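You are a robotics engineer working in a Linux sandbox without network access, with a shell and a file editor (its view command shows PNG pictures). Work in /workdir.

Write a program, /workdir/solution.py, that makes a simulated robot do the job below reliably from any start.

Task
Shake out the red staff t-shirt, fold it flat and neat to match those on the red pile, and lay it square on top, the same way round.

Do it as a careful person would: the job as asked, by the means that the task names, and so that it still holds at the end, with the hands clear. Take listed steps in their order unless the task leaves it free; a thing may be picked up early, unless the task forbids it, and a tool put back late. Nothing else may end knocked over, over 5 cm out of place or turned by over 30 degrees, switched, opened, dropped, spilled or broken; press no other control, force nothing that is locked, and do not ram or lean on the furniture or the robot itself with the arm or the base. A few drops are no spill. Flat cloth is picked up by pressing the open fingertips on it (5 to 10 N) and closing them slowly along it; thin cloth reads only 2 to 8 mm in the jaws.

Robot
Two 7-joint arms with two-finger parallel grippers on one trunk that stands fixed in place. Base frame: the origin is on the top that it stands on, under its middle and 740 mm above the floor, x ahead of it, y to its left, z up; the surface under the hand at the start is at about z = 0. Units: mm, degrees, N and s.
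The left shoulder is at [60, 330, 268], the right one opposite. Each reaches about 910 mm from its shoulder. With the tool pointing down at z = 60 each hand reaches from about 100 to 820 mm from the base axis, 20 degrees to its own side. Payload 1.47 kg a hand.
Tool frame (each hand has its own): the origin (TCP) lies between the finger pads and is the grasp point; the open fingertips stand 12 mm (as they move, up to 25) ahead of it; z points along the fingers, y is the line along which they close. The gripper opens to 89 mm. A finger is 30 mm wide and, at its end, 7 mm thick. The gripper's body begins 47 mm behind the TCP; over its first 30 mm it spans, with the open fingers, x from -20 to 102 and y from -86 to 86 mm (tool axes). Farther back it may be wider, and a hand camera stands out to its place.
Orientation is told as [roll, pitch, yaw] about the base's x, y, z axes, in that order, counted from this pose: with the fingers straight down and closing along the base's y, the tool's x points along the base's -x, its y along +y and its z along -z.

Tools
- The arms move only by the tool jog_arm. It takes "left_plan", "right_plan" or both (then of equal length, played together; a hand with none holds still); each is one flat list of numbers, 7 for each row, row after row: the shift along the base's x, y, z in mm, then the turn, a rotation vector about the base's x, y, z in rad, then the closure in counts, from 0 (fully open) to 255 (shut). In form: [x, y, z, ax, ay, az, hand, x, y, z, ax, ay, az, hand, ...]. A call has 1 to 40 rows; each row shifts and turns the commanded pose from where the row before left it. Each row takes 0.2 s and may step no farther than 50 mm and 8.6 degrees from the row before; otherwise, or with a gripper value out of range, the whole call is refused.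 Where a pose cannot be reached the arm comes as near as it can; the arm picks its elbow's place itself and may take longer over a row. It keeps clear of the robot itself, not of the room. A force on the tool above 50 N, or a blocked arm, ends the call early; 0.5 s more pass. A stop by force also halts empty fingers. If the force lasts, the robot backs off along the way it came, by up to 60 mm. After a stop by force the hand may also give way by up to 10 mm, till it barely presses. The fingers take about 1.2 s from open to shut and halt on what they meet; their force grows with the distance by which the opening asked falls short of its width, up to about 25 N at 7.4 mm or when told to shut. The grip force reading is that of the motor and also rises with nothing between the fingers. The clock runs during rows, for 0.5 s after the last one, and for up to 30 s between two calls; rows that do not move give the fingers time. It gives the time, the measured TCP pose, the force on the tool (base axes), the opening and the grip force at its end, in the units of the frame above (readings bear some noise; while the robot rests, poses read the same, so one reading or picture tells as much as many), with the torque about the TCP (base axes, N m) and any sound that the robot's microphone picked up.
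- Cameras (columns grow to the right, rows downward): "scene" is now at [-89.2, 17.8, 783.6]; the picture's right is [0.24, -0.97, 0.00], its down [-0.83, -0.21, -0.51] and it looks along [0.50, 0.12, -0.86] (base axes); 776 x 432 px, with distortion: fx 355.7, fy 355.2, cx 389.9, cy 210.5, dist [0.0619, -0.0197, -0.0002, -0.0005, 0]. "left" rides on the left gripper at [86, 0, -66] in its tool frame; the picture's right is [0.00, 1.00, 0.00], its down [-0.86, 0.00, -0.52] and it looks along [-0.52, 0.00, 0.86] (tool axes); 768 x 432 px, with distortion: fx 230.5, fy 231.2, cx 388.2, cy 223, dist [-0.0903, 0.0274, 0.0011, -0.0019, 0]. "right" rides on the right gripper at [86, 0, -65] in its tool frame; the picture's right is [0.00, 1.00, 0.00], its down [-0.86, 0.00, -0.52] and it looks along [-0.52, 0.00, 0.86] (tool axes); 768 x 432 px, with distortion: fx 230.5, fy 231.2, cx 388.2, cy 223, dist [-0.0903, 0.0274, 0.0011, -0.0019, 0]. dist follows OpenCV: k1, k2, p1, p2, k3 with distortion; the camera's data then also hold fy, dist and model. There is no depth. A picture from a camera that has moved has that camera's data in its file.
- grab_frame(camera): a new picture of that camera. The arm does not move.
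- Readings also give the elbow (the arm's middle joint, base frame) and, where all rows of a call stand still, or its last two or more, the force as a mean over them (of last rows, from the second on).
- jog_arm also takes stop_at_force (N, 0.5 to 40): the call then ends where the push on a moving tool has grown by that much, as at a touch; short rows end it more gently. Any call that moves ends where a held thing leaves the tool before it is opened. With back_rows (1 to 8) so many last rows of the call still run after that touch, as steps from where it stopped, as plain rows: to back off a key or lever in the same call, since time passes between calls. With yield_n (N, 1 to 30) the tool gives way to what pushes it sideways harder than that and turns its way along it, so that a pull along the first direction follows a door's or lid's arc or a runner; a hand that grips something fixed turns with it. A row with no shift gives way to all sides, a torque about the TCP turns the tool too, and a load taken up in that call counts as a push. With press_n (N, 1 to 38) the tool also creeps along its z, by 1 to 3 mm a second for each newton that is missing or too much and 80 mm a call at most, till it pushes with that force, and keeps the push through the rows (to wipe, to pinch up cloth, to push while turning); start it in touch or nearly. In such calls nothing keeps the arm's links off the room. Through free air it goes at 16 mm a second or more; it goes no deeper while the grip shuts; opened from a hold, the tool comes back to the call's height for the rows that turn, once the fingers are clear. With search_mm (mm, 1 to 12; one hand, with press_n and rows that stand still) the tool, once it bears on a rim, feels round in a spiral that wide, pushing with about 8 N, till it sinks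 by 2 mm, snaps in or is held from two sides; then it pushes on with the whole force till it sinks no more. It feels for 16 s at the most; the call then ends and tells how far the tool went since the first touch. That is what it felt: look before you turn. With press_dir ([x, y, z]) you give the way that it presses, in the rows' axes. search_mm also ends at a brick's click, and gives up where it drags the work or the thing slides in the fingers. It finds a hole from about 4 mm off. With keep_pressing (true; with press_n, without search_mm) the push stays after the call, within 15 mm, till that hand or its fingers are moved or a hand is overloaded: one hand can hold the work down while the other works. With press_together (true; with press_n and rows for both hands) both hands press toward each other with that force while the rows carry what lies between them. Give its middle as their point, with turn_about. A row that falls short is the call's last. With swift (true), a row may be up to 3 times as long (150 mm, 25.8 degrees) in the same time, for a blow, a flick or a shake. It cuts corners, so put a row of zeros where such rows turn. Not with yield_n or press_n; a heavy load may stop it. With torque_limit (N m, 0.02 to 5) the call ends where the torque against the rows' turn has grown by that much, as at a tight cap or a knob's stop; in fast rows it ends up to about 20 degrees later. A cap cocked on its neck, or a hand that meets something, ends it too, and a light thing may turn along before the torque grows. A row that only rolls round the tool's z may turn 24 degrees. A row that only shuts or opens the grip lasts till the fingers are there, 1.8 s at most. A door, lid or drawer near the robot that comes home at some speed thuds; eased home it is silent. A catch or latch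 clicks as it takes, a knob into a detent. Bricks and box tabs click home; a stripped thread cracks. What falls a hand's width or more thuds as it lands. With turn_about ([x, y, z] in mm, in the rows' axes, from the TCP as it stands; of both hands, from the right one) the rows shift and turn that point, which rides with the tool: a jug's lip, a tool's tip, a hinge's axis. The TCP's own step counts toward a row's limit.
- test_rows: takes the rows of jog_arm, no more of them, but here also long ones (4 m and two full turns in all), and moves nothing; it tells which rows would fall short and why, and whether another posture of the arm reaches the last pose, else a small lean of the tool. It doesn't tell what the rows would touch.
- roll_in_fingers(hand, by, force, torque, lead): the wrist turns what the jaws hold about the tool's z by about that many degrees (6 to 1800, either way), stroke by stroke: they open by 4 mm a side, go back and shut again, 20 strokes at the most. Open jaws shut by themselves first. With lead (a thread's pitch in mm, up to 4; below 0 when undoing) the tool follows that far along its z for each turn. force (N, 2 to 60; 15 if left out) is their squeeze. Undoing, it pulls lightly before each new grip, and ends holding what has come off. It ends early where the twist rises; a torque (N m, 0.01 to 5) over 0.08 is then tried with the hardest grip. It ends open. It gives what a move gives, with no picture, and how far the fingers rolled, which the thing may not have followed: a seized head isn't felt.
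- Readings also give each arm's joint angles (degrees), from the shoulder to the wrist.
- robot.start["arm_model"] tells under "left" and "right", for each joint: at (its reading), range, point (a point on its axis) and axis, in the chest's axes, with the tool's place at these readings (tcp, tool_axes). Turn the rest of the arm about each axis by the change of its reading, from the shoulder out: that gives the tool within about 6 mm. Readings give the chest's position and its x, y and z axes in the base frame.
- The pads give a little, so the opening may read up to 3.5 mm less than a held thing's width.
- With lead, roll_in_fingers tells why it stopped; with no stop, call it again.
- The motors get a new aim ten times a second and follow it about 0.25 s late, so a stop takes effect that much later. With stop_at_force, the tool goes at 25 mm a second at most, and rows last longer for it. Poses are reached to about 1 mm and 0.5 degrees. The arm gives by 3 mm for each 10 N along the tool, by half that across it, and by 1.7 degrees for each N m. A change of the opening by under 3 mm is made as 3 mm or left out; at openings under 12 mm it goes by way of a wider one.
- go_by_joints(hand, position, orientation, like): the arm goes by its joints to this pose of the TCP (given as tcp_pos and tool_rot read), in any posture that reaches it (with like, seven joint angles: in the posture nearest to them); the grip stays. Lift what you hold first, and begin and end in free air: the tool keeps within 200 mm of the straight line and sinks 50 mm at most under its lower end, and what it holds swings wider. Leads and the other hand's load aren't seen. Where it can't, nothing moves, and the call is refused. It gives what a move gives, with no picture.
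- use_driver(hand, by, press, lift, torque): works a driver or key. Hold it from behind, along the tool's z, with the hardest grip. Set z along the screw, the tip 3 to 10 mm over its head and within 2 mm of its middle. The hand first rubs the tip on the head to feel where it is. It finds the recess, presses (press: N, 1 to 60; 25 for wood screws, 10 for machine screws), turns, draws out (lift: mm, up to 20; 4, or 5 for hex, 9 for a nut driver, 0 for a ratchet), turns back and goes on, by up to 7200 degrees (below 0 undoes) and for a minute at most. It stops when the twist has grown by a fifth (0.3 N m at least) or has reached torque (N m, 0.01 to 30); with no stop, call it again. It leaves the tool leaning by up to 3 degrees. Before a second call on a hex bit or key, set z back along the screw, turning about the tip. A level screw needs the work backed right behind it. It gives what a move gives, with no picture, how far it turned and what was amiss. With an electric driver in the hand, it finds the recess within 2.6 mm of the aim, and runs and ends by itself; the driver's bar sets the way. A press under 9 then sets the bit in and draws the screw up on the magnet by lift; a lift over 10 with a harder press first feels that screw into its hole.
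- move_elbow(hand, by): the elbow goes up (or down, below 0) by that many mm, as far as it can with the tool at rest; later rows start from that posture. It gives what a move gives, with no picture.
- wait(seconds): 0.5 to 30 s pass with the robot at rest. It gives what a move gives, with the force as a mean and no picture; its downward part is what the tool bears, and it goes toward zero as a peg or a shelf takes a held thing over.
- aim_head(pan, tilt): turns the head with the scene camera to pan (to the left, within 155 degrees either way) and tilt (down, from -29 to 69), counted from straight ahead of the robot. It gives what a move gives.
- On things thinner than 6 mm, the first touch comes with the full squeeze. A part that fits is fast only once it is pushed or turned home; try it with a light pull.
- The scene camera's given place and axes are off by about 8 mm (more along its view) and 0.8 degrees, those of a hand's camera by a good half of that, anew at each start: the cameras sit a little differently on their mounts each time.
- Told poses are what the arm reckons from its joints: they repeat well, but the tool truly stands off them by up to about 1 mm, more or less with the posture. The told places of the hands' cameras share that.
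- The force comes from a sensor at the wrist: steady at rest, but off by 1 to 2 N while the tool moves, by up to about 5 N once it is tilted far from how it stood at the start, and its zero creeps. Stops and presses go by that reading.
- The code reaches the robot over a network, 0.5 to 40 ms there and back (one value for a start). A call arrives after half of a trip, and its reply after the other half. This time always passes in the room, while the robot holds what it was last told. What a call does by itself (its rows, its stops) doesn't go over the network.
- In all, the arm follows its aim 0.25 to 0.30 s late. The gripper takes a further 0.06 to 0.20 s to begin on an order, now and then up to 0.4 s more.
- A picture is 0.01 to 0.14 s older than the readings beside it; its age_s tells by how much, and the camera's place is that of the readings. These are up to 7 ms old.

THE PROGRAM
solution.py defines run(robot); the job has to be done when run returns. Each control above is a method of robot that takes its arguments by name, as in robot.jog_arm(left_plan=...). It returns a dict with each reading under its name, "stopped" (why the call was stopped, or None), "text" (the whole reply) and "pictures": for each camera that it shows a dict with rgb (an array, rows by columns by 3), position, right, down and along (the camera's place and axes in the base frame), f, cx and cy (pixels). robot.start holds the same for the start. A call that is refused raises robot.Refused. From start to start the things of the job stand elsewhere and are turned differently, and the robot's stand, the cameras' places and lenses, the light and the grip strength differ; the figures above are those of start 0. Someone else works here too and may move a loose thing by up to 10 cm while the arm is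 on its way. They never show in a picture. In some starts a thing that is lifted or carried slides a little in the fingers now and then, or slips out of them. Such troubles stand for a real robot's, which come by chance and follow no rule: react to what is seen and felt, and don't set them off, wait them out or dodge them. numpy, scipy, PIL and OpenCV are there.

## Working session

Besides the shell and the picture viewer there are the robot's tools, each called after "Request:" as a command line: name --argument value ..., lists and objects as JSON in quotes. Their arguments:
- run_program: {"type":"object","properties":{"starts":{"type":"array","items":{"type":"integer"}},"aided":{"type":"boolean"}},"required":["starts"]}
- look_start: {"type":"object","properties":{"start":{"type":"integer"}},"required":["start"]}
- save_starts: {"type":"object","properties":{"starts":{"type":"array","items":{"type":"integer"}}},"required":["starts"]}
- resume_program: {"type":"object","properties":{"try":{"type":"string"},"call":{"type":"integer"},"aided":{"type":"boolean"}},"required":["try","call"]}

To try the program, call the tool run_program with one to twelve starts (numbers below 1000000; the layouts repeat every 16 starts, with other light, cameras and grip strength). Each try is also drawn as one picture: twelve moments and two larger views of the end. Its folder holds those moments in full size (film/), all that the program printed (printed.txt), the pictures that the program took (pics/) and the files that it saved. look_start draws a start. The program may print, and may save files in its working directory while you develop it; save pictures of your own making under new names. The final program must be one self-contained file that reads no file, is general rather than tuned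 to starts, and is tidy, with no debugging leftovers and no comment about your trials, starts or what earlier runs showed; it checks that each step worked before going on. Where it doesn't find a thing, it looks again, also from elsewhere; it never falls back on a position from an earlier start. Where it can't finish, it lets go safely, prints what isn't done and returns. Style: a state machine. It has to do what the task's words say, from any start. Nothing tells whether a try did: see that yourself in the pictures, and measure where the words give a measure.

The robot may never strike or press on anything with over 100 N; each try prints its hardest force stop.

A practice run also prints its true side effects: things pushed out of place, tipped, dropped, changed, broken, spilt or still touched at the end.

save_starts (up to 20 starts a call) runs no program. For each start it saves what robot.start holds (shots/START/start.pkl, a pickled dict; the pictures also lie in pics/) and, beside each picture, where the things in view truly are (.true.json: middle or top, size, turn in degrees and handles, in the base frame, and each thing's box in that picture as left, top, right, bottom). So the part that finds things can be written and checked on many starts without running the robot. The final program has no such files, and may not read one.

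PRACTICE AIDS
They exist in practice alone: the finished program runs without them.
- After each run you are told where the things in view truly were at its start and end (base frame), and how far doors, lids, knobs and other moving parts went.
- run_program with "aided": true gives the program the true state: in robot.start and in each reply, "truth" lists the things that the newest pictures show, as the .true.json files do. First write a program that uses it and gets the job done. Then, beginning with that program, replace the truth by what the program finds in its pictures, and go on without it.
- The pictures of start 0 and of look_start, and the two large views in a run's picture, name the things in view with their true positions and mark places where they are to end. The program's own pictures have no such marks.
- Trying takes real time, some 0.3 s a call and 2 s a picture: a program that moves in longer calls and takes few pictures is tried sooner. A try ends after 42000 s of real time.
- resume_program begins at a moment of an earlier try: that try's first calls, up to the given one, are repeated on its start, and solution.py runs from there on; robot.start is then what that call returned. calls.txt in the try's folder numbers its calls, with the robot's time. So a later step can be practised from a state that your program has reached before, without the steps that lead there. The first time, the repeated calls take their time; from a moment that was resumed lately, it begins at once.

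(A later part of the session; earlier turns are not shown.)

```bash
cd /workdir && wc -l dev/*.py
```

```text
   131 dev/arms.py
   147 dev/base.py
    24 dev/build.py
   868 dev/core.py
    29 dev/e1.py
    32 dev/exp.py
   429 dev/job.py
   888 dev/last_dev.py
     4 dev/mk.py
   161 dev/see.py
    18 dev/t1.py
    11 dev/t2.py
    12 dev/t3.py
    21 dev/t4.py
    17 dev/t5.py
    11 dev/t6.py
    49 dev/x.py
  2852 total
```

```bash
cd /workdir && cat dev/job.py
```

```text
# ----------------------------------------------------------------- the job

PARK = {"left": vec(280, 330, 380), "right": vec(330, -420, 380)}
ELBOW_OUT = {"left": [42, -54, -20, 129, -17, 103, -154], "right": [49, -54, -36, 122, -29, 104, -162]}
TABLE_GAZES = ((0, 55), (-35, 50), (35, 50))
CURTAIN_GAZE = (0, 36)
BEFORE_PINCH = 27.0     # height of the TCP over flat cloth at which open fingertips are about to touch it
HANG_YAW = -80          # turn of the right hand that brings the hanging shirt's lowest corner to lie flat
MOST_SETBACKS = 8


def note(*a): pass
VAR = {}


class Job:
    """Each state is a method that returns the next state."""

    def __init__(self, robot):
        self.arms = Arms(robot)
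        self.pile = None
        self.sighting = None        # the pile as the head's camera last saw it
        self.gaze = TABLE_GAZES[0]
        self.span = None            # distance between the hands at which the cloth is about to be taut
        self.shoulder = None        # where the shirt can be taken up again while it lies flat
        self.corner_tries = 0

    def run(self):
        state, setbacks = self.survey, 0
        while state is not None:
            note("==", state.__name__)
            try:
                state = state()
            except (Setback, self.arms.robot.Refused) as trouble:
                print(f"{state.__name__}: {trouble}")
                note("setback", trouble)
                if state == self.give_up:
                    return
                setbacks += 1
                state = self.recover if setbacks <= VAR.get("most", MOST_SETBACKS) else self.give_up

    # ---- shared steps

    def both(self, waypoints, **options):
        """Carries the shirt along waypoints(hand, side)."""
        self.arms.carry({h: waypoints(h, SIDE[h]) for h in HANDS}, **options)

    def park(self):
        """Takes the open hands out of the way, with the elbows turned outward."""
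        arms = self.arms
        arms.move({h: [Pose(arms.pos(h) + max(0, 250 - arms.pos(h)[2]) * UP, grip=OPEN),
                       Pose(rot=tool(100 * SIDE[h])) if arms.turned(h) else Pose(),
                       Pose(PARK[h], tool())] for h in HANDS})
        for hand in HANDS:
            arms.set_posture(hand, PARK[hand], ELBOW_OUT[hand])

    def let_go(self, away, grip=120):
        arms = self.arms
        arms.move({h: [Pose(grip=grip), Pose(arms.pos(h) + away)] for h in HANDS})

    def stretch(self, most, pull, step):
        """Parts the hands until the cloth between them is taut. Gives their distance."""
        arms = self.arms
        line = arms.pos("left") - arms.pos("right")
        span = np.linalg.norm(line)
        line /= span

        def tension():
            return (arms.force("right") - arms.force("left")) @ line / 2
        while span < most and tension() < pull:
            span += step
            self.both(lambda h, s: Pose(arms.pos(h) + s * step / 2 * line))
        return span

    # ---- finding the pile

    def follow_pile(self):
        """Looks whether the pile has been shifted, and keeps track of it. True if it has."""
        before = self.sighting
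        now = find_pile(self.arms.look_ahead(*self.gaze), before.logo, 220)
        note("follow", now and (np.round(now.logo - before.logo), round(now.azimuth - before.azimuth, 1),
                                round(now.length - before.length), round(now.width - before.width)))
        if now is None or max(abs(now.length - before.length), abs(now.width - before.width)) > 20:
            return False
        if np.linalg.norm(now.logo - before.logo) < 4 and abs(wrap(now.azimuth - before.azimuth)) < 2:
            return False
        self.pile, self.sighting = self.pile.shifted(before, now), now
        return True

    def survey(self):
        """Finds the pile, feels its height, and learns on it how the right hand's camera sits."""
        arms = self.arms
        self.park()
        for self.gaze in TABLE_GAZES:
            rough = find_pile(arms.look_ahead(*self.gaze), vec(450, 0, 35), 550)
            if rough is not None:
                break
        else:
            raise Setback("the pile is not in sight")
        arms.mount_errors.clear()
        cams = []
        for along, across, up, turn in ((0, 110, 340, 90), (-130, 0, 300, 0), (-60, -60, 300, -90), (-110, 50, 220, 45)):
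            arms.move({"right": camera_over(rough.at(along, across, up), wrap(rough.azimuth) + turn)})
            cams.append(arms.look("right"))
        arms.move({"right": Pose(rough.at(0, 0, 50), grip=SHUT)})
        arms.touch(["right"], 4)
        near = vec(*rough.logo[:2], arms.pos("right")[2] - TIP)
        self.park()
        marks = [find_logo(cam, near, 150) for cam in cams]
        if any(mark is None or np.linalg.norm(mark - near) > 50 for mark in marks):
            raise Setback("the pile was not where it had been seen")
        error = mount_error(cams, marks, near[2])
        sightings = [find_pile(remounted(cam, error), near, 150) for cam in cams[:2]]
        if None in sightings:
            raise Setback("the pile could not be measured")
        self.pile, self.sighting = Pile.between(sightings), rough
        note("pile", self.pile, "error", np.round(error * [57, 57, 57, 1, 1, 1], 2))
        if self.follow_pile():
            self.pile = None
            raise Setback("the pile was shifted while it was measured")
        arms.mount_errors["right"] = error
        return self.grab

    # ---- opening the shirt

    def find_heap(self, cam):
        """The middle of the loose shirt, a spot on its top, and the yaw at which to take it.

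        Both are counted from the heap's longest tail, so that they turn with the heap.
        """
        view = View.flat(cam, vec(400, 0, 55), 0, (330, 520), 3.0)
        heap = loose_cloth(cam, view, self.pile, 8000)
        inner = [] if heap is None else view.points[~view.grown(~heap, 15)]
        if len(inner) == 0:
            return None
        middle = view.centre(heap)
        offsets = view.points[heap] - middle
        radii = np.linalg.norm(offsets, axis=1)
        tail = azimuth_of(offsets[radii > radii.max() - 8].mean(0))
        away = level(tail - 129)
        spot = middle + 0.55 * (offsets @ away).max() * away
        yaw = (tail + 112 + 130) % 180 - 130
        return middle, inner[np.argmin(np.linalg.norm(inner - spot, axis=1))], yaw

    def grab(self):
        """Takes the heap by its top."""
        arms = self.arms
        found = next(filter(None, (self.find_heap(arms.look_ahead(*gaze)) for gaze in TABLE_GAZES)), None)
        for height in (98, 65, 35):
            if found is not None:
                arms.move({"right": Pose(vec(*found[0][:2], 300), tool(0, -5), OPEN)})
                found = self.find_heap(arms.look("right"))
            if found is None:
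                raise Setback("the shirt is not in sight")
            _, spot, yaw = found
            note("heap", found[0].round(), spot.round(), round(yaw))
            arms.move({"right": [Pose(vec(*spot[:2], 200), tool(yaw)), Pose(vec(*spot[:2], height)), Pose(grip=SHUT)]})
            if arms.holds("right"):
                return self.first_corner
        raise Setback("the heap could not be gripped")

    def take_shoulder(self):
        """Takes up the flat shirt again beside its neck."""
        arms, spot = self.arms, self.shoulder
        self.shoulder = None
        arms.move({"right": [Pose(spot + 200 * UP, tool(), 150), Pose(spot + BEFORE_PINCH * UP)]})
        if not arms.pinch(["right"]):
            raise Setback("the shoulder could not be pinched")
        return self.first_corner

    def take_tip(self, hand, tip, outward):
        """Looks closely at a tip of the cloth that lies on the table, and pinches it."""
        arms, inward = self.arms, outward + 180

        def facing():
            return tool(180 + np.clip(wrap(inward), -60, 20))
        for _ in range(2):
            arms.carry({hand: Pose(tip - 15 * level(inward) + 120 * UP, facing(), 80)})
            view = View.flat(arms.look(hand), tip, 0, (130, 130), 1.5)
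            found = find_tip(view, cloth_of(view), outward, tip)
            if found is None:
                break
            tip, inward = found
            note("tip", tip.round(), round(inward))
            spot = vec(*(tip + 22 * level(inward))[:2], BEFORE_PINCH)
            arms.carry({hand: [Pose(spot + 40 * UP, facing()), Pose(spot)]})
            if arms.pinch([hand]):
                return
        raise Setback("a corner could not be pinched")

    def trailing_tip(self, outward):
        """The tip of the cloth on the table that lies farthest toward that azimuth."""
        cam = self.arms.look_ahead(*TABLE_GAZES[0])
        view = View.flat(cam, vec(330, 0, 5), 0, (210, 230), 2.0)
        cloth = loose_cloth(cam, view, self.pile, 2000)
        found = None if cloth is None else find_tip(view, cloth, outward)
        if found is None:
            raise Setback("no corner came to lie on the table")
        note("trailing", found[0].round(), round(found[1]))
        return found[0]

    def first_corner(self):
        """The shirt hangs from the right hand. Its lowest tip is drawn over the table for the left to take."""
        arms, heading, turn = self.arms, -48, VAR.get("turn", HANG_YAW)
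        top = vec(290, 40, 800)
        arms.carry({"right": [Pose(vec(*arms.pos("right")[:2], 400)), Pose(vec(300, 40, 500), tool(turn)),
                              Pose(top, tool(turn, 70, 45)), Pose()],
                    "left": [Pose(), Pose(vec(260, 400, 300), tool()),
                             Pose(vec(260, 400, 150), tool(0, 50, -80), 80), Pose()]}, rows=[1, 1, 1, 3])
        found = lowest_tip(arms.look("left"), self.pile, top + vec(15, 15), level(0), 200)
        if found is None:
            raise Setback("the shirt does not hang from the hand")
        length = np.clip(top[2] - found[1], 400, 740)
        note("hang", found[0].round(), round(length))
        start = vec(225, 85, length + 15)
        end = start + 370 * level(heading) - 225 * UP
        arms.carry({"right": [Pose(p, reaching("right", p, turn, least, 45)) for p, least in
                              ((start + 40 * UP, 50), (start, 45), (end, 10))],
                    "left": [Pose(vec(280, 350, 250), tool()), Pose(), Pose(rot=tool(90))]})
        self.take_tip("left", self.trailing_tip(heading + 180), heading + 180)
        self.span = length - 100
        arms.carry({"left": Pose(vec(300, 100, 250)), "right": Pose(vec(400, -220, 480), tool())})
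        self.corner_tries = 0
        return self.second_corner

    def second_corner(self):
        """The shirt hangs stretched between the hands. The right one changes over to its lowest tip."""
        arms, span = self.arms, self.span

        def curtain(x, left_y, z):
            ends = {"left": vec(x, left_y, z), "right": vec(x, left_y - np.sqrt(span ** 2 - 50 ** 2), z + 50)}
            return {h: Pose(ends[h], reaching(h, ends[h], yaw)) for h, yaw in (("left", 90), ("right", 0))}
        arms.carry(curtain(440, span / 2, 620))
        span = self.stretch(820, pull=1.4, step=20) - 10
        left = arms.pos("left")
        found = lowest_tip(arms.look_ahead(*CURTAIN_GAZE), self.pile, vec(425, 0, 700), level(90), 450, bias=0.6)
        note("curtain", round(span), found and (found[0].round(), "depth", round(left[2] - found[0][2])))
        if found is None or left[2] - found[0][2] < 220:
            raise Setback("no corner hangs down between the hands")
        depth, aside = left[2] - found[0][2], np.clip(left[1] - found[0][1], 120, 300)
        path = [curtain(x, aside, depth + z) for x, z in ((240, 90), (195, 30), (260, -10), (520, -185))]
        self.both(lambda h, s: [poses[h] for poses in path])
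        tip = self.trailing_tip(155)
        drop = self.pile.at(0, 0, 100)
        arms.carry({"right": [Pose(drop), Pose(grip=60), Pose(drop + vec(-40, 0, 130), tool(-100))]})
        self.take_tip("right", tip, 155)
        self.corner_tries += 1
        return self.shake_out

    def shake_out(self):
        """Holds the shirt up, shakes it, and sees whether it hangs open from its hem."""
        arms = self.arms
        arms.carry({"left": [Pose(vec(400, 200, 350), tool(90, 10)), Pose(vec(330, 178, 760), tool(70, 55))],
                    "right": [Pose(vec(330, -130, 350), tool(-120, 10)), Pose(vec(330, -178, 760), tool(-70, 55))]})
        self.hem_test()
        self.span = self.stretch(500, pull=VAR.get("hem", 2.2), step=10)
        up = {h: arms.pos(h) for h in HANDS}
        self.both(lambda h, s: [Pose(up[h] - 110 * UP), Pose(), Pose(up[h]), Pose()] * 2, step=150, swift=True)
        fill, front = hangs_open(arms.look_ahead(*CURTAIN_GAZE), up["left"], up["right"])
        note("open", round(self.span), round(fill, 2), front)
        if self.span < 500 and fill > 0.9:
            return self.spread
        if self.corner_tries >= 2:
            raise Setback("the shirt would not hang open")
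        self.span -= 10
        return self.second_corner

    # ---- folding

    def abreast(self, middle, half, turn, path, **options):
        """Carries the shirt along the pile's length, one hand on each side of the line `middle`.

        The path gives (along, up) of the fingertips: once for both, or the left's and then the right's.
        """
        def waypoints(hand, side):
            places = [p[:2] if hand == "left" else p[-2:] for p in path]
            tips = [self.pile.at(along, middle + side * half, up) for along, up in places]
            yaw = wrap(self.pile.azimuth + 180) + side * turn
            return [fingertips(tip, reaching(hand, tip + TIP * UP, yaw)) for tip in tips]
        self.both(waypoints, **options)

    def look_down(self, along, across):
        """A picture of the shirt from above. The left hand waits beside it."""
        pile, yaw = self.pile, wrap(self.pile.azimuth + 90)
        self.arms.move({"right": camera_over(pile.at(along, across, 330), yaw),
                        "left": Pose(pile.at(-90, 420, 200), tool(wrap(pile.azimuth - 90)))})
        return self.arms.look("right")

    def cloth_on_line(self, cam, middle, azimuth, reach):
        """Where the cloth begins and ends on a level line, counted from its middle."""
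        view = View.flat(cam, middle, azimuth, (reach, 12), 1.5)
        strips = view.blobs(view.opened(view.red, 6), 400)
        if not strips:
            raise Setback("the shirt does not lie where it was laid")
        return view.s[strips[0]].min(), view.s[strips[0]].max()

    def pinch_pair(self, spots, yaws, grip):
        arms = self.arms
        arms.move({h: [Pose(vec(*spots[h][:2], 200), tool(yaws[h]), grip), Pose(spots[h] + BEFORE_PINCH * UP)] for h in HANDS})
        if not arms.pinch(HANDS):
            self.let_go(100 * UP, grip)
            raise Setback("the flat shirt could not be pinched")
        self.shoulder = None

    def spread(self):
        """Lays the shirt half on the pile, with its top tucked under and its hem over the table's edge."""
        table, half = -self.pile.centre[2], self.span / 2 - 4
        self.abreast(440, half, VAR.get("yaw", 70), [(-190, 640)])
        self.follow_pile()
        self.abreast(136, half, VAR.get("yaw", 70), [(0, 680), (45, 670), (55, 625), (180, 520), (160, 488),
                                     (-298, 61, -298, 81), (-323, 30 + table, -323, 21)], step=40)
        self.let_go(120 * UP, 100)
        return self.fold_in_half

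    def fold_in_half(self):
        """Lifts the shirt by its waist and lays it down doubled, with the chest on top."""
        pile, table = self.pile, -self.pile.centre[2]
        logo = find_logo(self.look_down(0, 170), pile.at(10, 125), 150)
        if logo is None:
            self.shoulder = pile.at(60, 250, table)
            raise Setback("the shirt lies on its face")
        along, across = pile.place_of(logo)
        note("spread logo", round(along), round(across))
        self.shoulder = pile.at(along + 60, across - 120)
        waist = along - 125
        edge = self.cloth_on_line(self.arms.look("left"), pile.at(waist, 330, table + 4), pile.azimuth - 90, 110)
        near, far = min(across + 198, 330 + edge[1] - 28), max(across - 192, 30 - pile.width / 2)
        note("edge", round(330 + edge[1] - across))
        self.pinch_pair({"left": pile.at(waist, near, table), "right": pile.at(waist, far)},
                        {h: wrap(pile.azimuth + 180) + 90 * SIDE[h] for h in HANDS}, 110)
        middle = 115 + (near + far) / 2 - across
        self.abreast(middle, (near - far) / 2, 90, [(-38, 160), (62, 400)])
        half = self.stretch(470, pull=1.2, step=8) / 2
        note("half", round(half))
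        self.abreast(middle, half, 90,
                     [(197, 401), (197, 356, 192, 356), (167, 311, 132, 311), (-103, 46, -138, 46), (-163, 16 + table, -163, 16)], step=35)
        self.let_go(100 * UP - 30 * level(pile.azimuth))
        return self.fold_sides

    def fold_sides(self):
        """Lifts the doubled shirt along one side's fold, and lays it on the pile, the other side tucked under."""
        pile, table = self.pile, -self.pile.centre[2]
        cam = self.look_down(-10, 240)
        logo = find_logo(cam, pile.at(-60, 115, 8), 120)
        if logo is None:
            raise Setback("the doubled shirt does not show its print")
        along, across = pile.place_of(logo)
        self.shoulder = pile.at(along + 205, across - 80, 5)
        line = across + 136
        fold, shoulder = self.cloth_on_line(cam, pile.at(0, line, table + 10), pile.azimuth, 260)
        ends = {"left": fold + 30, "right": min(shoulder - 25, fold + 276)}
        note("sheet logo", round(along), round(across), "ends", round(fold), round(shoulder))
        yaws = {"left": wrap(pile.azimuth + 180), "right": wrap(pile.azimuth)}
        self.pinch_pair({h: pile.at(ends[h], line + (5 if h == "right" else 0), table + 7) for h in HANDS}, yaws, 85)

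        def sideways(path, toward=None, **options):
            def waypoint(hand, along, across, up, lean):
                tip = self.pile.at(along + ends[hand] - ends["left"], across, up)
                return fingertips(tip, reaching(hand, tip + TIP * UP, yaws[hand], lean, toward))
            self.both(lambda h, s: [waypoint(h, *place) for place in path], **options)
        sideways([(-135, 200, 200, 0), (-135, 170, 450, 0), (-200, 260, 500, 0), (-330, 350, 500, 10)])
        self.follow_pile()
        sideways([(-200, 240, 522, 0), (-120, 140, 522, 0)])
        sideways([(-120, 100, 522, 0), (-120, 78, 478, 0), (-120, -65, 360, 0), (-120, -157, 274, 0),
                  (-124, -102, 258, 0), (-138, 75, 92, 20), (-141, 122, 18, 30)], pile.azimuth + 90, step=35)
        self.let_go(60 * UP + 50 * level(pile.azimuth - 90), 150)
        return self.inspect

    def inspect(self):
        """Measures from two sides how the folded shirt lies on the pile."""
        arms, pile = self.arms, self.pile
        arms.move({"left": Pose(pile.at(-150, 400, 250), grip=OPEN), "right": Pose(pile.at(60, 200, 250), grip=OPEN)})
        sightings = []
        for along, across, up, turn in ((0, 110, 360, 90), (-150, 0, 300, 0)):
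            arms.move({"right": camera_over(pile.at(along, across, up), wrap(pile.azimuth + turn))})
            sightings.append(find_pile(arms.look("right"), pile.logo + 24 * UP, 150))
        self.park()
        self.shoulder = pile.at(130, -95, 20)
        if None in sightings:
            raise Setback("the folded shirt is not square")
        stack = Pile.between(sightings)
        shift = np.abs(pile.place_of(stack.centre))
        overhang = max(shift + [(stack.length - pile.length) / 2, (stack.width - pile.width) / 2])
        astray = np.abs(np.subtract(pile.place_of(stack.logo), pile.place_of(pile.logo))).max()
        note("packet", np.round(pile.place_of(stack.centre)), round(stack.length - pile.length), round(stack.width - pile.width),
             "overhang", round(overhang), "logo", np.round(np.subtract(pile.place_of(stack.logo), pile.place_of(pile.logo))))
        note("end", arms.look_ahead(-15, 52) and "")
        if max(overhang, astray) > 25:
            raise Setback(f"the folded shirt lies {max(overhang, astray):.0f} mm off the pile's edges")
        print("The shirt lies folded on the pile.")
        return None

    # ---- setbacks

    def put_down(self):
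        """Lowers what the hands hold into a heap beside the pile, and clears the hands."""
        arms = self.arms
        held = [h for h in HANDS if arms.holds(h)]
        if held:
            spot = self.pile.at(-10, 310)
            places = {h: spot + 75 * SIDE[h] * (len(held) - 1) * level(90) for h in held}

            def above(hand, height):
                pos = vec(*places[hand][:2], height)
                return Pose(pos, reaching(hand, pos, 80 * SIDE[hand]))
            free = {h: Pose(PARK[h], grip=OPEN) for h in HANDS if h not in held}
            if free:
                arms.move({h: [Pose(arms.pos(h) + 100 * UP), pose] for h, pose in free.items()})
            arms.move({h: [above(h, 700), above(h, 110), Pose(grip=OPEN)] for h in held})
        self.park()

    def recover(self):
        """Finds the way back into the work after a setback."""
        if self.pile is None:
            return self.survey
        self.put_down()
        self.follow_pile()
        return self.grab if self.shoulder is None else self.take_shoulder

    def give_up(self):
        print("Not done: the shirt does not lie neatly folded on the pile.")
        self.put_down()
        return None


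def run(robot):
    Job(robot).run()
```

```bash
cd /workdir && cat dev/base.py dev/arms.py
```

```text
"""Shake out a crumpled t-shirt, fold it and lay it on its pile."""
from dataclasses import dataclass

import cv2
import numpy as np
from scipy.optimize import least_squares
from scipy.spatial.transform import Rotation

HANDS = ("left", "right")
SIDE = {"left": 1, "right": -1}
OPEN, SHUT = 0, 255
TIP = 25.0          # shut fingertips ahead of the TCP
TOOL_DOWN = np.diag([-1.0, 1.0, -1.0])
UP = np.array([0.0, 0.0, 1.0])


# ---------------------------------------------------------------- geometry

def vec(x, y, z=0.0):
    return np.array([x, y, z], float)


def level(azimuth):
    """The level unit vector at this azimuth."""
    return vec(np.cos(np.radians(azimuth)), np.sin(np.radians(azimuth)))


def azimuth_of(v):
    return np.degrees(np.arctan2(v[1], v[0]))


def wrap(angle):
    return (angle + 180.0) % 360.0 - 180.0


def tool(yaw=0.0, tilt=0.0, toward=0.0):
    """A tool turned by yaw, whose fingers then lean by tilt toward an azimuth."""
    lean = Rotation.from_rotvec(-np.radians(tilt) * level(toward + 90))
    return (lean * Rotation.from_euler("z", yaw, degrees=True)).as_matrix() @ TOOL_DOWN


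def reaching(hand, pos, yaw, least=0, toward=None):
    """A tool turned by yaw that leans no more than the arm needs to reach pos with ease."""
    d = pos - vec(60, 330 * SIDE[hand], 268)

    def arm_length(rot):
        wrist = d - 247 * rot[:, 2]
        axial = wrist @ rot[:, 2]
        return np.hypot(axial, np.linalg.norm(wrist - axial * rot[:, 2]) - 76)
    options = [tool(yaw, tilt, azimuth_of(d) if toward is None else toward) for tilt in range(least, 80, 2)]
    return next((rot for rot in options if arm_length(rot) < 600), min(options, key=arm_length))


def project(cam, points):
    """Pixels of base-frame points; far outside the picture where unseen."""
    d = np.asarray(points, float) - cam["position"]
    depth = d @ cam["along"]
    x = d @ cam["right"] / np.maximum(depth, 1.0)
    y = d @ cam["down"] / np.maximum(depth, 1.0)
    k1, k2, p1, p2, k3 = cam["dist"]
    r2 = x * x + y * y
    gain = 1 + k1 * r2 + k2 * r2 ** 2 + k3 * r2 ** 3
    u = cam["f"] * (x * gain + 2 * p1 * x * y + p2 * (r2 + 2 * x * x)) + cam["cx"]
    v = cam["fy"] * (y * gain + p1 * (r2 + 2 * y * y) + 2 * p2 * x * y) + cam["cy"]
    corner = (cam["cx"] ** 2 + cam["cy"] ** 2) / cam["f"] ** 2
    unseen = (depth <= 1.0) | (r2 > 1.4 * corner)
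    return np.stack([np.where(unseen, -1e4, u), np.where(unseen, -1e4, v)], -1)


def axes_of(cam):
    return np.stack([cam["right"], cam["down"], cam["along"]], 1)


def remounted(cam, error):
    """The camera, turned by error[:3] and shifted by error[3:] in its own axes."""
    right, down, along = (axes_of(cam) @ Rotation.from_rotvec(error[:3]).as_matrix()).T
    return {**cam, "right": right, "down": down, "along": along,
            "position": cam["position"] + axes_of(cam) @ error[3:]}


def mount_error(cams, marks, height):
    """How a hand camera sits off its mount, from where it saw one mark of known height."""
    usual = np.array([0.005, 0.005, 0.005, 3.0, 3.0, 6.0])
    sights = [axes_of(cam).T @ (mark - cam["position"]) for cam, mark in zip(cams, marks)]

    def misfit(error):
        spots = []
        for cam, sight in zip(cams, sights):
            cam = remounted(cam, error)
            ray = axes_of(cam) @ sight
            spots.append(cam["position"] + ray * (height - cam["position"][2]) / ray[2])
        return np.concatenate([(spots - np.mean(spots, 0)).ravel(), error / usual])
    return least_squares(misfit, np.zeros(6), x_scale=usual).x


# ------------------------------------------------------------------ vision

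class View:
    """A picture redrawn to scale on a plane.

    Rows run along `ahead`, columns along `aside`, both counted in mm from `origin`.
    """

    def __init__(self, cam, origin, ahead, aside, reach, pixel=2.0):
        self.origin, self.ahead, self.aside, self.pixel = origin, ahead, aside, pixel
        self.s, self.t = np.meshgrid(np.arange(-reach[0], reach[0] + 0.1, pixel),
                                     np.arange(-reach[1], reach[1] + 0.1, pixel), indexing="ij")
        self.points = self.point(self.s[..., None], self.t[..., None])
        uv = project(cam, self.points).astype(np.float32)
        height, width = cam["rgb"].shape[:2]
        self.seen = (uv >= 0).all(-1) & (uv[..., 0] < width - 1) & (uv[..., 1] < height - 1)
        smooth = cv2.GaussianBlur(cam["rgb"].astype(np.float32), (0, 0), 0.6)
        self.rgb = cv2.remap(smooth, uv[..., 0], uv[..., 1], cv2.INTER_LINEAR) + 4.0
        r, g, b = np.moveaxis(self.rgb, -1, 0)
        self.red = self.seen & (r > 1.6 * g) & (g - b < 0.2 * (r - b))

    @classmethod
    def flat(cls, cam, origin, azimuth, reach, pixel=2.0):
        return cls(cam, origin, level(azimuth), level(azimuth + 90), reach, pixel)

    def point(self, s, t):
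        return self.origin + s * self.ahead + t * self.aside

    def centre(self, mask):
        return self.points[mask].mean(0)

    def area(self, mask):
        return mask.sum() * self.pixel ** 2

    def disc(self, size):
        n = 2 * int(size / self.pixel / 2) + 1
        return cv2.getStructuringElement(cv2.MORPH_ELLIPSE, (n, n))

    def opened(self, mask, size):
        return cv2.morphologyEx(mask.astype(np.uint8), cv2.MORPH_OPEN, self.disc(size)) > 0

    def closed(self, mask, size):
        return cv2.morphologyEx(mask.astype(np.uint8), cv2.MORPH_CLOSE, self.disc(size)) > 0

    def grown(self, mask, by):
        return cv2.dilate(mask.astype(np.uint8), self.disc(2 * by)) > 0

    def blobs(self, mask, least):
        """The connected parts of a mask of at least that area, the largest first."""
        _, labels, stats, _ = cv2.connectedComponentsWithStats(mask.astype(np.uint8), connectivity=4)
        areas = stats[1:, cv2.CC_STAT_AREA] * self.pixel ** 2
        return [labels == i + 1 for i in np.argsort(-areas) if areas[i] >= least]


# ------------------------------------------------------------------ motion

class Setback(Exception):
    """A step did not work; the shirt has to be taken up afresh."""


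@dataclass
class Pose:
    """A waypoint of one hand. What is left out stays as it is."""
    pos: np.ndarray = None
    rot: np.ndarray = None
    grip: int = None


def fingertips(at, rot):
    """The waypoint that brings the shut fingertips to a point."""
    return Pose(at - TIP * rot[:, 2], rot)


def camera_over(point, yaw):
    """The waypoint that brings an upright hand's camera to a point."""
    return Pose(point + 86 * level(yaw) - 66 * UP, tool(yaw))


class Arms:
    """Moves the hands through waypoints and keeps the latest readings."""

    def __init__(self, robot):
        self.robot = robot
        self.now = robot.start
        self.aim = {h: self.measured(h) for h in HANDS}
        self.mount_errors = {}
        self.grip = {h: int(np.clip(255 * (1 - self.width(h) / 89), 0, 255)) for h in HANDS}

    def measured(self, hand):
        rot = Rotation.from_euler("xyz", self.now[hand + "_tool_rot"], degrees=True).as_matrix()
        return np.array(self.now[hand + "_tcp_pos"], float), rot @ TOOL_DOWN

    def pos(self, hand):
        return self.aim[hand][0].copy()

    def width(self, hand):
        return self.now[hand + "_width"]

    def force(self, hand):
        return np.array(self.now[hand + "_force"], float)

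    def turned(self, hand):
        """Whether the hand is turned far from straight ahead."""
        return self.aim[hand][1][1, 1] < 0

    def holds(self, hand):
        return self.grip[hand] == SHUT and self.width(hand) > 0.6

    def look(self, camera):
        cam = self.robot.grab_frame(camera=camera)["pictures"][camera]
        return remounted(cam, self.mount_errors.get(camera, np.zeros(6)))

    def look_ahead(self, pan, tilt):
        if np.abs(np.subtract(self.now["head pan, tilt"], (pan, tilt))).max() > 1:
            self.now = self.robot.aim_head(pan=pan, tilt=tilt)
        return self.look("scene")

    def legs(self, hand, path):
        """The shift, turn and closure of each leg of a path, and the pose at its end."""
        (pos, rot), grip, legs = self.aim[hand], self.grip[hand], []
        for pose in path:
            to_pos = pos if pose.pos is None else pose.pos
            to_rot = rot if pose.rot is None else pose.rot
            grip = grip if pose.grip is None else pose.grip
            legs.append((to_pos - pos, Rotation.from_matrix(to_rot @ rot.T).as_rotvec(), grip))
            pos, rot = to_pos, to_rot
        return legs, (pos, rot)

    def move(self, paths, step=48.0, turn=8.4, rows=1, **options):
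        """Plays the hands' paths together, leg by leg. True if they arrived."""
        plans = {h: self.legs(h, p if isinstance(p, list) else [p]) for h, p in paths.items()}
        counts = np.max([[max(np.linalg.norm(shift) / step, np.degrees(np.linalg.norm(swing)) / turn)
                          for shift, swing, _ in legs] for legs, _ in plans.values()], 0)
        counts = np.maximum(np.ceil(counts), rows).astype(int)
        table = {h: [[*(shift / n), *(swing / n), grip]
                     for (shift, swing, grip), n in zip(legs, counts) for _ in range(n)]
                 for h, (legs, _) in plans.items()}
        for first in range(0, counts.sum(), 40):
            chunk = {h + "_plan": [float(x) for row in table[h][first:first + 40] for x in row] for h in table}
            self.now = self.robot.jog_arm(**chunk, **options)
            if self.now["stopped"]:
                break
        arrived = not self.now["stopped"]
        for hand, (legs, end) in plans.items():
            self.grip[hand] = legs[-1][2]
            pos, rot = self.measured(hand)
            off = (np.linalg.norm(pos - end[0]) > 12
                   or Rotation.from_matrix(rot @ end[1].T).magnitude() > np.radians(5))
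            pressed = "press_n" in options
            self.aim[hand] = (pos, rot) if off or pressed or self.now["stopped"] else end
            arrived = arrived and (pressed or not off)
        return arrived

    def carry(self, paths, **options):
        """Moves, and makes sure that the hands have arrived and still hold what they held."""
        held = [h for h in HANDS if self.holds(h)]
        arrived = self.move(paths, **options)
        if any(self.grip[h] == SHUT and not self.holds(h) for h in held):
            raise Setback("the shirt slipped out of the fingers")
        if not arrived:
            note("   !! not arrived")
            if VAR.get("strict", True):
                raise Setback("a hand did not get where it was sent")

    def touch(self, hands, force):
        """Lets the fingertips sink until they bear on what lies under them."""
        for _ in range(6):
            self.move({h: Pose() for h in hands}, rows=4, press_n=force)
            if all(self.force(h)[2] > force / 2 for h in hands):
                return
        raise Setback("the fingertips found nothing to bear on")

    def pinch(self, hands):
        """Presses the open fingertips on flat cloth and closes them along it."""
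        self.touch(hands, 6)
        self.move({h: [Pose(), Pose(grip=SHUT)] for h in hands}, press_n=6)
        return all(self.holds(h) for h in hands)

    def set_posture(self, hand, pos, like):
        """Brings an upright hand to pos by the joints, unless the arm already stands about so."""
        if np.abs(np.subtract(self.now[hand + "_joint angles"], like)).max() > 10:
            self.now = self.robot.go_by_joints(hand=hand, position=[float(x) for x in pos], orientation=[0, 0, 0], like=like)
            self.aim[hand] = self.measured(hand)
```

```bash
cd /workdir && cat dev/see.py
```

```text
def filled(mask):
    """The mask with its holes shut."""
    outlines, _ = cv2.findContours(mask.astype(np.uint8), cv2.RETR_EXTERNAL, cv2.CHAIN_APPROX_NONE)
    return cv2.drawContours(np.zeros(mask.shape, np.uint8), outlines, -1, 1, cv2.FILLED) > 0


def cloth_of(view):
    """Red cloth, with its print."""
    red = view.opened(view.red, 6)
    holes = filled(red) & ~red
    for hole in view.blobs(holes, 26000):
        holes &= ~hole
    return red | holes


def ink_of(view):
    """The pale print that red cloth surrounds."""
    cloth = filled(view.closed(view.opened(view.red, 4), 16))
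    inside = cloth & view.seen & ~view.red
    for gap in view.blobs(inside, 26000):
        inside &= ~gap
    if not inside.any():
        return inside
    green = view.rgb[..., 1]
    dark = np.median(green[cloth & view.red])
    pale = np.percentile(green[inside], 90)
    return inside & (green > max((dark + pale) / 2, 1.5 * dark))


def logos_in(view):
    """The solid parts of prints, the largest first."""
    return view.blobs(view.opened(ink_of(view), 14), 1500)


@dataclass
class Pile:
    """The top shirt of the pile: the middle of its top, and where its collar points."""
    centre: np.ndarray
    azimuth: float
    length: float
    width: float
    logo: np.ndarray

    @classmethod
    def between(cls, sightings):
        """The mean of several sightings."""
        centre, length, width, logo, collar = (np.mean(values, 0) for values in zip(
            *[(p.centre, p.length, p.width, p.logo, level(p.azimuth)) for p in sightings]))
        return cls(centre, azimuth_of(collar) % 360, length, width, logo)

    def at(self, along, across, up=0.0):
        """A point counted toward the collar, toward the left hand's side, and upward."""
        return self.centre + along * level(self.azimuth) + across * level(self.azimuth - 90) + up * UP

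    def place_of(self, point):
        """How far a point lies toward the collar and toward the left hand's side."""
        d = point - self.centre
        return d @ level(self.azimuth), d @ level(self.azimuth - 90)

    def shifted(self, before, after):
        """The pile after the move that two sightings by one camera show."""
        turn = wrap(after.azimuth - before.azimuth)
        logo = self.logo + after.logo - before.logo
        centre = logo + Rotation.from_euler("z", turn, degrees=True).apply(self.centre - self.logo)
        return Pile(centre, (self.azimuth + turn) % 360, self.length, self.width, logo)

    def covers(self, points, margin):
        d = points - self.centre
        return ((np.abs(d @ level(self.azimuth)) < self.length / 2 + margin)
                & (np.abs(d @ level(self.azimuth + 90)) < self.width / 2 + margin))


def find_logo(cam, near, reach):
    """The middle of the largest print on the level plane through `near`."""
    view = View.flat(cam, near, 0, (reach, reach), 2.0)
    logos = logos_in(view)
    return view.centre(logos[0]) if logos else None


def shirt_around(cam, logo):
    """The folded shirt that bears this print."""
    view = View.flat(cam, logo, 0, (340, 340), 1.5)
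    middle = (view.s.shape[0] // 2, view.s.shape[1] // 2)
    shirt = [b for b in view.blobs(view.opened(cloth_of(view), 30), 30000) if b[middle]]
    if not shirt:
        return None
    shirt = view.grown(shirt[0], 12) & cloth_of(view)
    (x, y), sides, turn = cv2.minAreaRect(view.points[shirt][:, :2].astype(np.float32))
    length, width = max(sides), min(sides)
    if view.area(shirt) < 0.85 * length * width:
        return None
    centre = vec(x, y, logo[2])
    azimuth = turn if sides[0] > sides[1] else turn + 90
    if (logo - centre) @ level(azimuth) > 0:                    # the print lies toward the folded end
        azimuth += 180
    return Pile(centre, azimuth % 360, length, width, logo)


def find_pile(cam, near, reach):
    """The folded shirt on the level plane through `near`."""
    view = View.flat(cam, near, 0, (reach, reach), 2.0)
    shirts = (shirt_around(cam, view.centre(logo)) for logo in logos_in(view))
    return next((shirt for shirt in shirts if shirt is not None), None)


def hidden_by(pile, cam, view, margin):
    """The part of a view that the pile takes up."""
    hidden = np.zeros(view.red.shape, bool)
    sight = view.points - cam["position"]
    for z in np.linspace(0, pile.centre[2], 4):
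        reach = (z - cam["position"][2]) / np.minimum(sight[..., 2:], -1.0)
        hidden |= pile.covers(cam["position"] + reach * sight, margin)
    return hidden


def loose_cloth(cam, view, pile, least):
    """The largest piece of red cloth in a view, apart from the pile."""
    cloth = cloth_of(view) & ~hidden_by(pile, cam, view, 20)
    pieces = view.blobs(cloth, least)
    return pieces[0] if pieces else None


def find_tip(view, cloth, outward, near=None, within=70):
    """The point of the cloth farthest along `outward`, and the azimuth from it into the cloth."""
    points = view.points[view.opened(cloth, 8)]
    options = points
    if near is not None:
        options = points[np.linalg.norm(points - near, axis=1) < within]
    if len(options) == 0:
        return None
    reach = options @ level(outward)
    tip = options[reach > reach.max() - 4].mean(0)
    body = points[np.linalg.norm(points - tip, axis=1) < 55].mean(0)
    return tip, azimuth_of(body - tip)


def hangs_open(cam, left, right):
    """How much of the space under the two hands the cloth fills, and its print if that shows."""
    view = View(cam, (left + right) / 2 - 330 * UP, UP, level(azimuth_of(left - right)), (330, 330), 3.0)
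    half = np.linalg.norm(left - right) / 2
    under = (np.abs(view.t) < half - 50) & (view.s > -170) & (view.s < 250)
    fill = (cloth_of(view) & under).sum() / under.sum()
    logos = [view.centre(b) - view.origin for b in logos_in(view)]
    logos = [p for p in logos if abs(p @ view.aside) < 70 and p[2] > -190]
    return fill, bool(logos)


def lowest_tip(cam, pile, top, aside, reach, bias=0.0):
    """The tip of cloth that hangs lowest in the upright plane through `top`, and its lowest point.

    With a bias, tips that lie farther along `aside` count as lower.
    """
    view = View(cam, vec(top[0], top[1], top[2] / 2), UP, aside, (top[2] / 2, reach), 3.0)
    cloth = loose_cloth(cam, view, pile, 8000)
    if cloth is None:
        return None
    points = view.points[view.opened(cloth, 9)]
    depth = bias * (points @ aside) - points[:, 2]
    return points[depth > depth.max() - 4].mean(0), points[:, 2].min()
```

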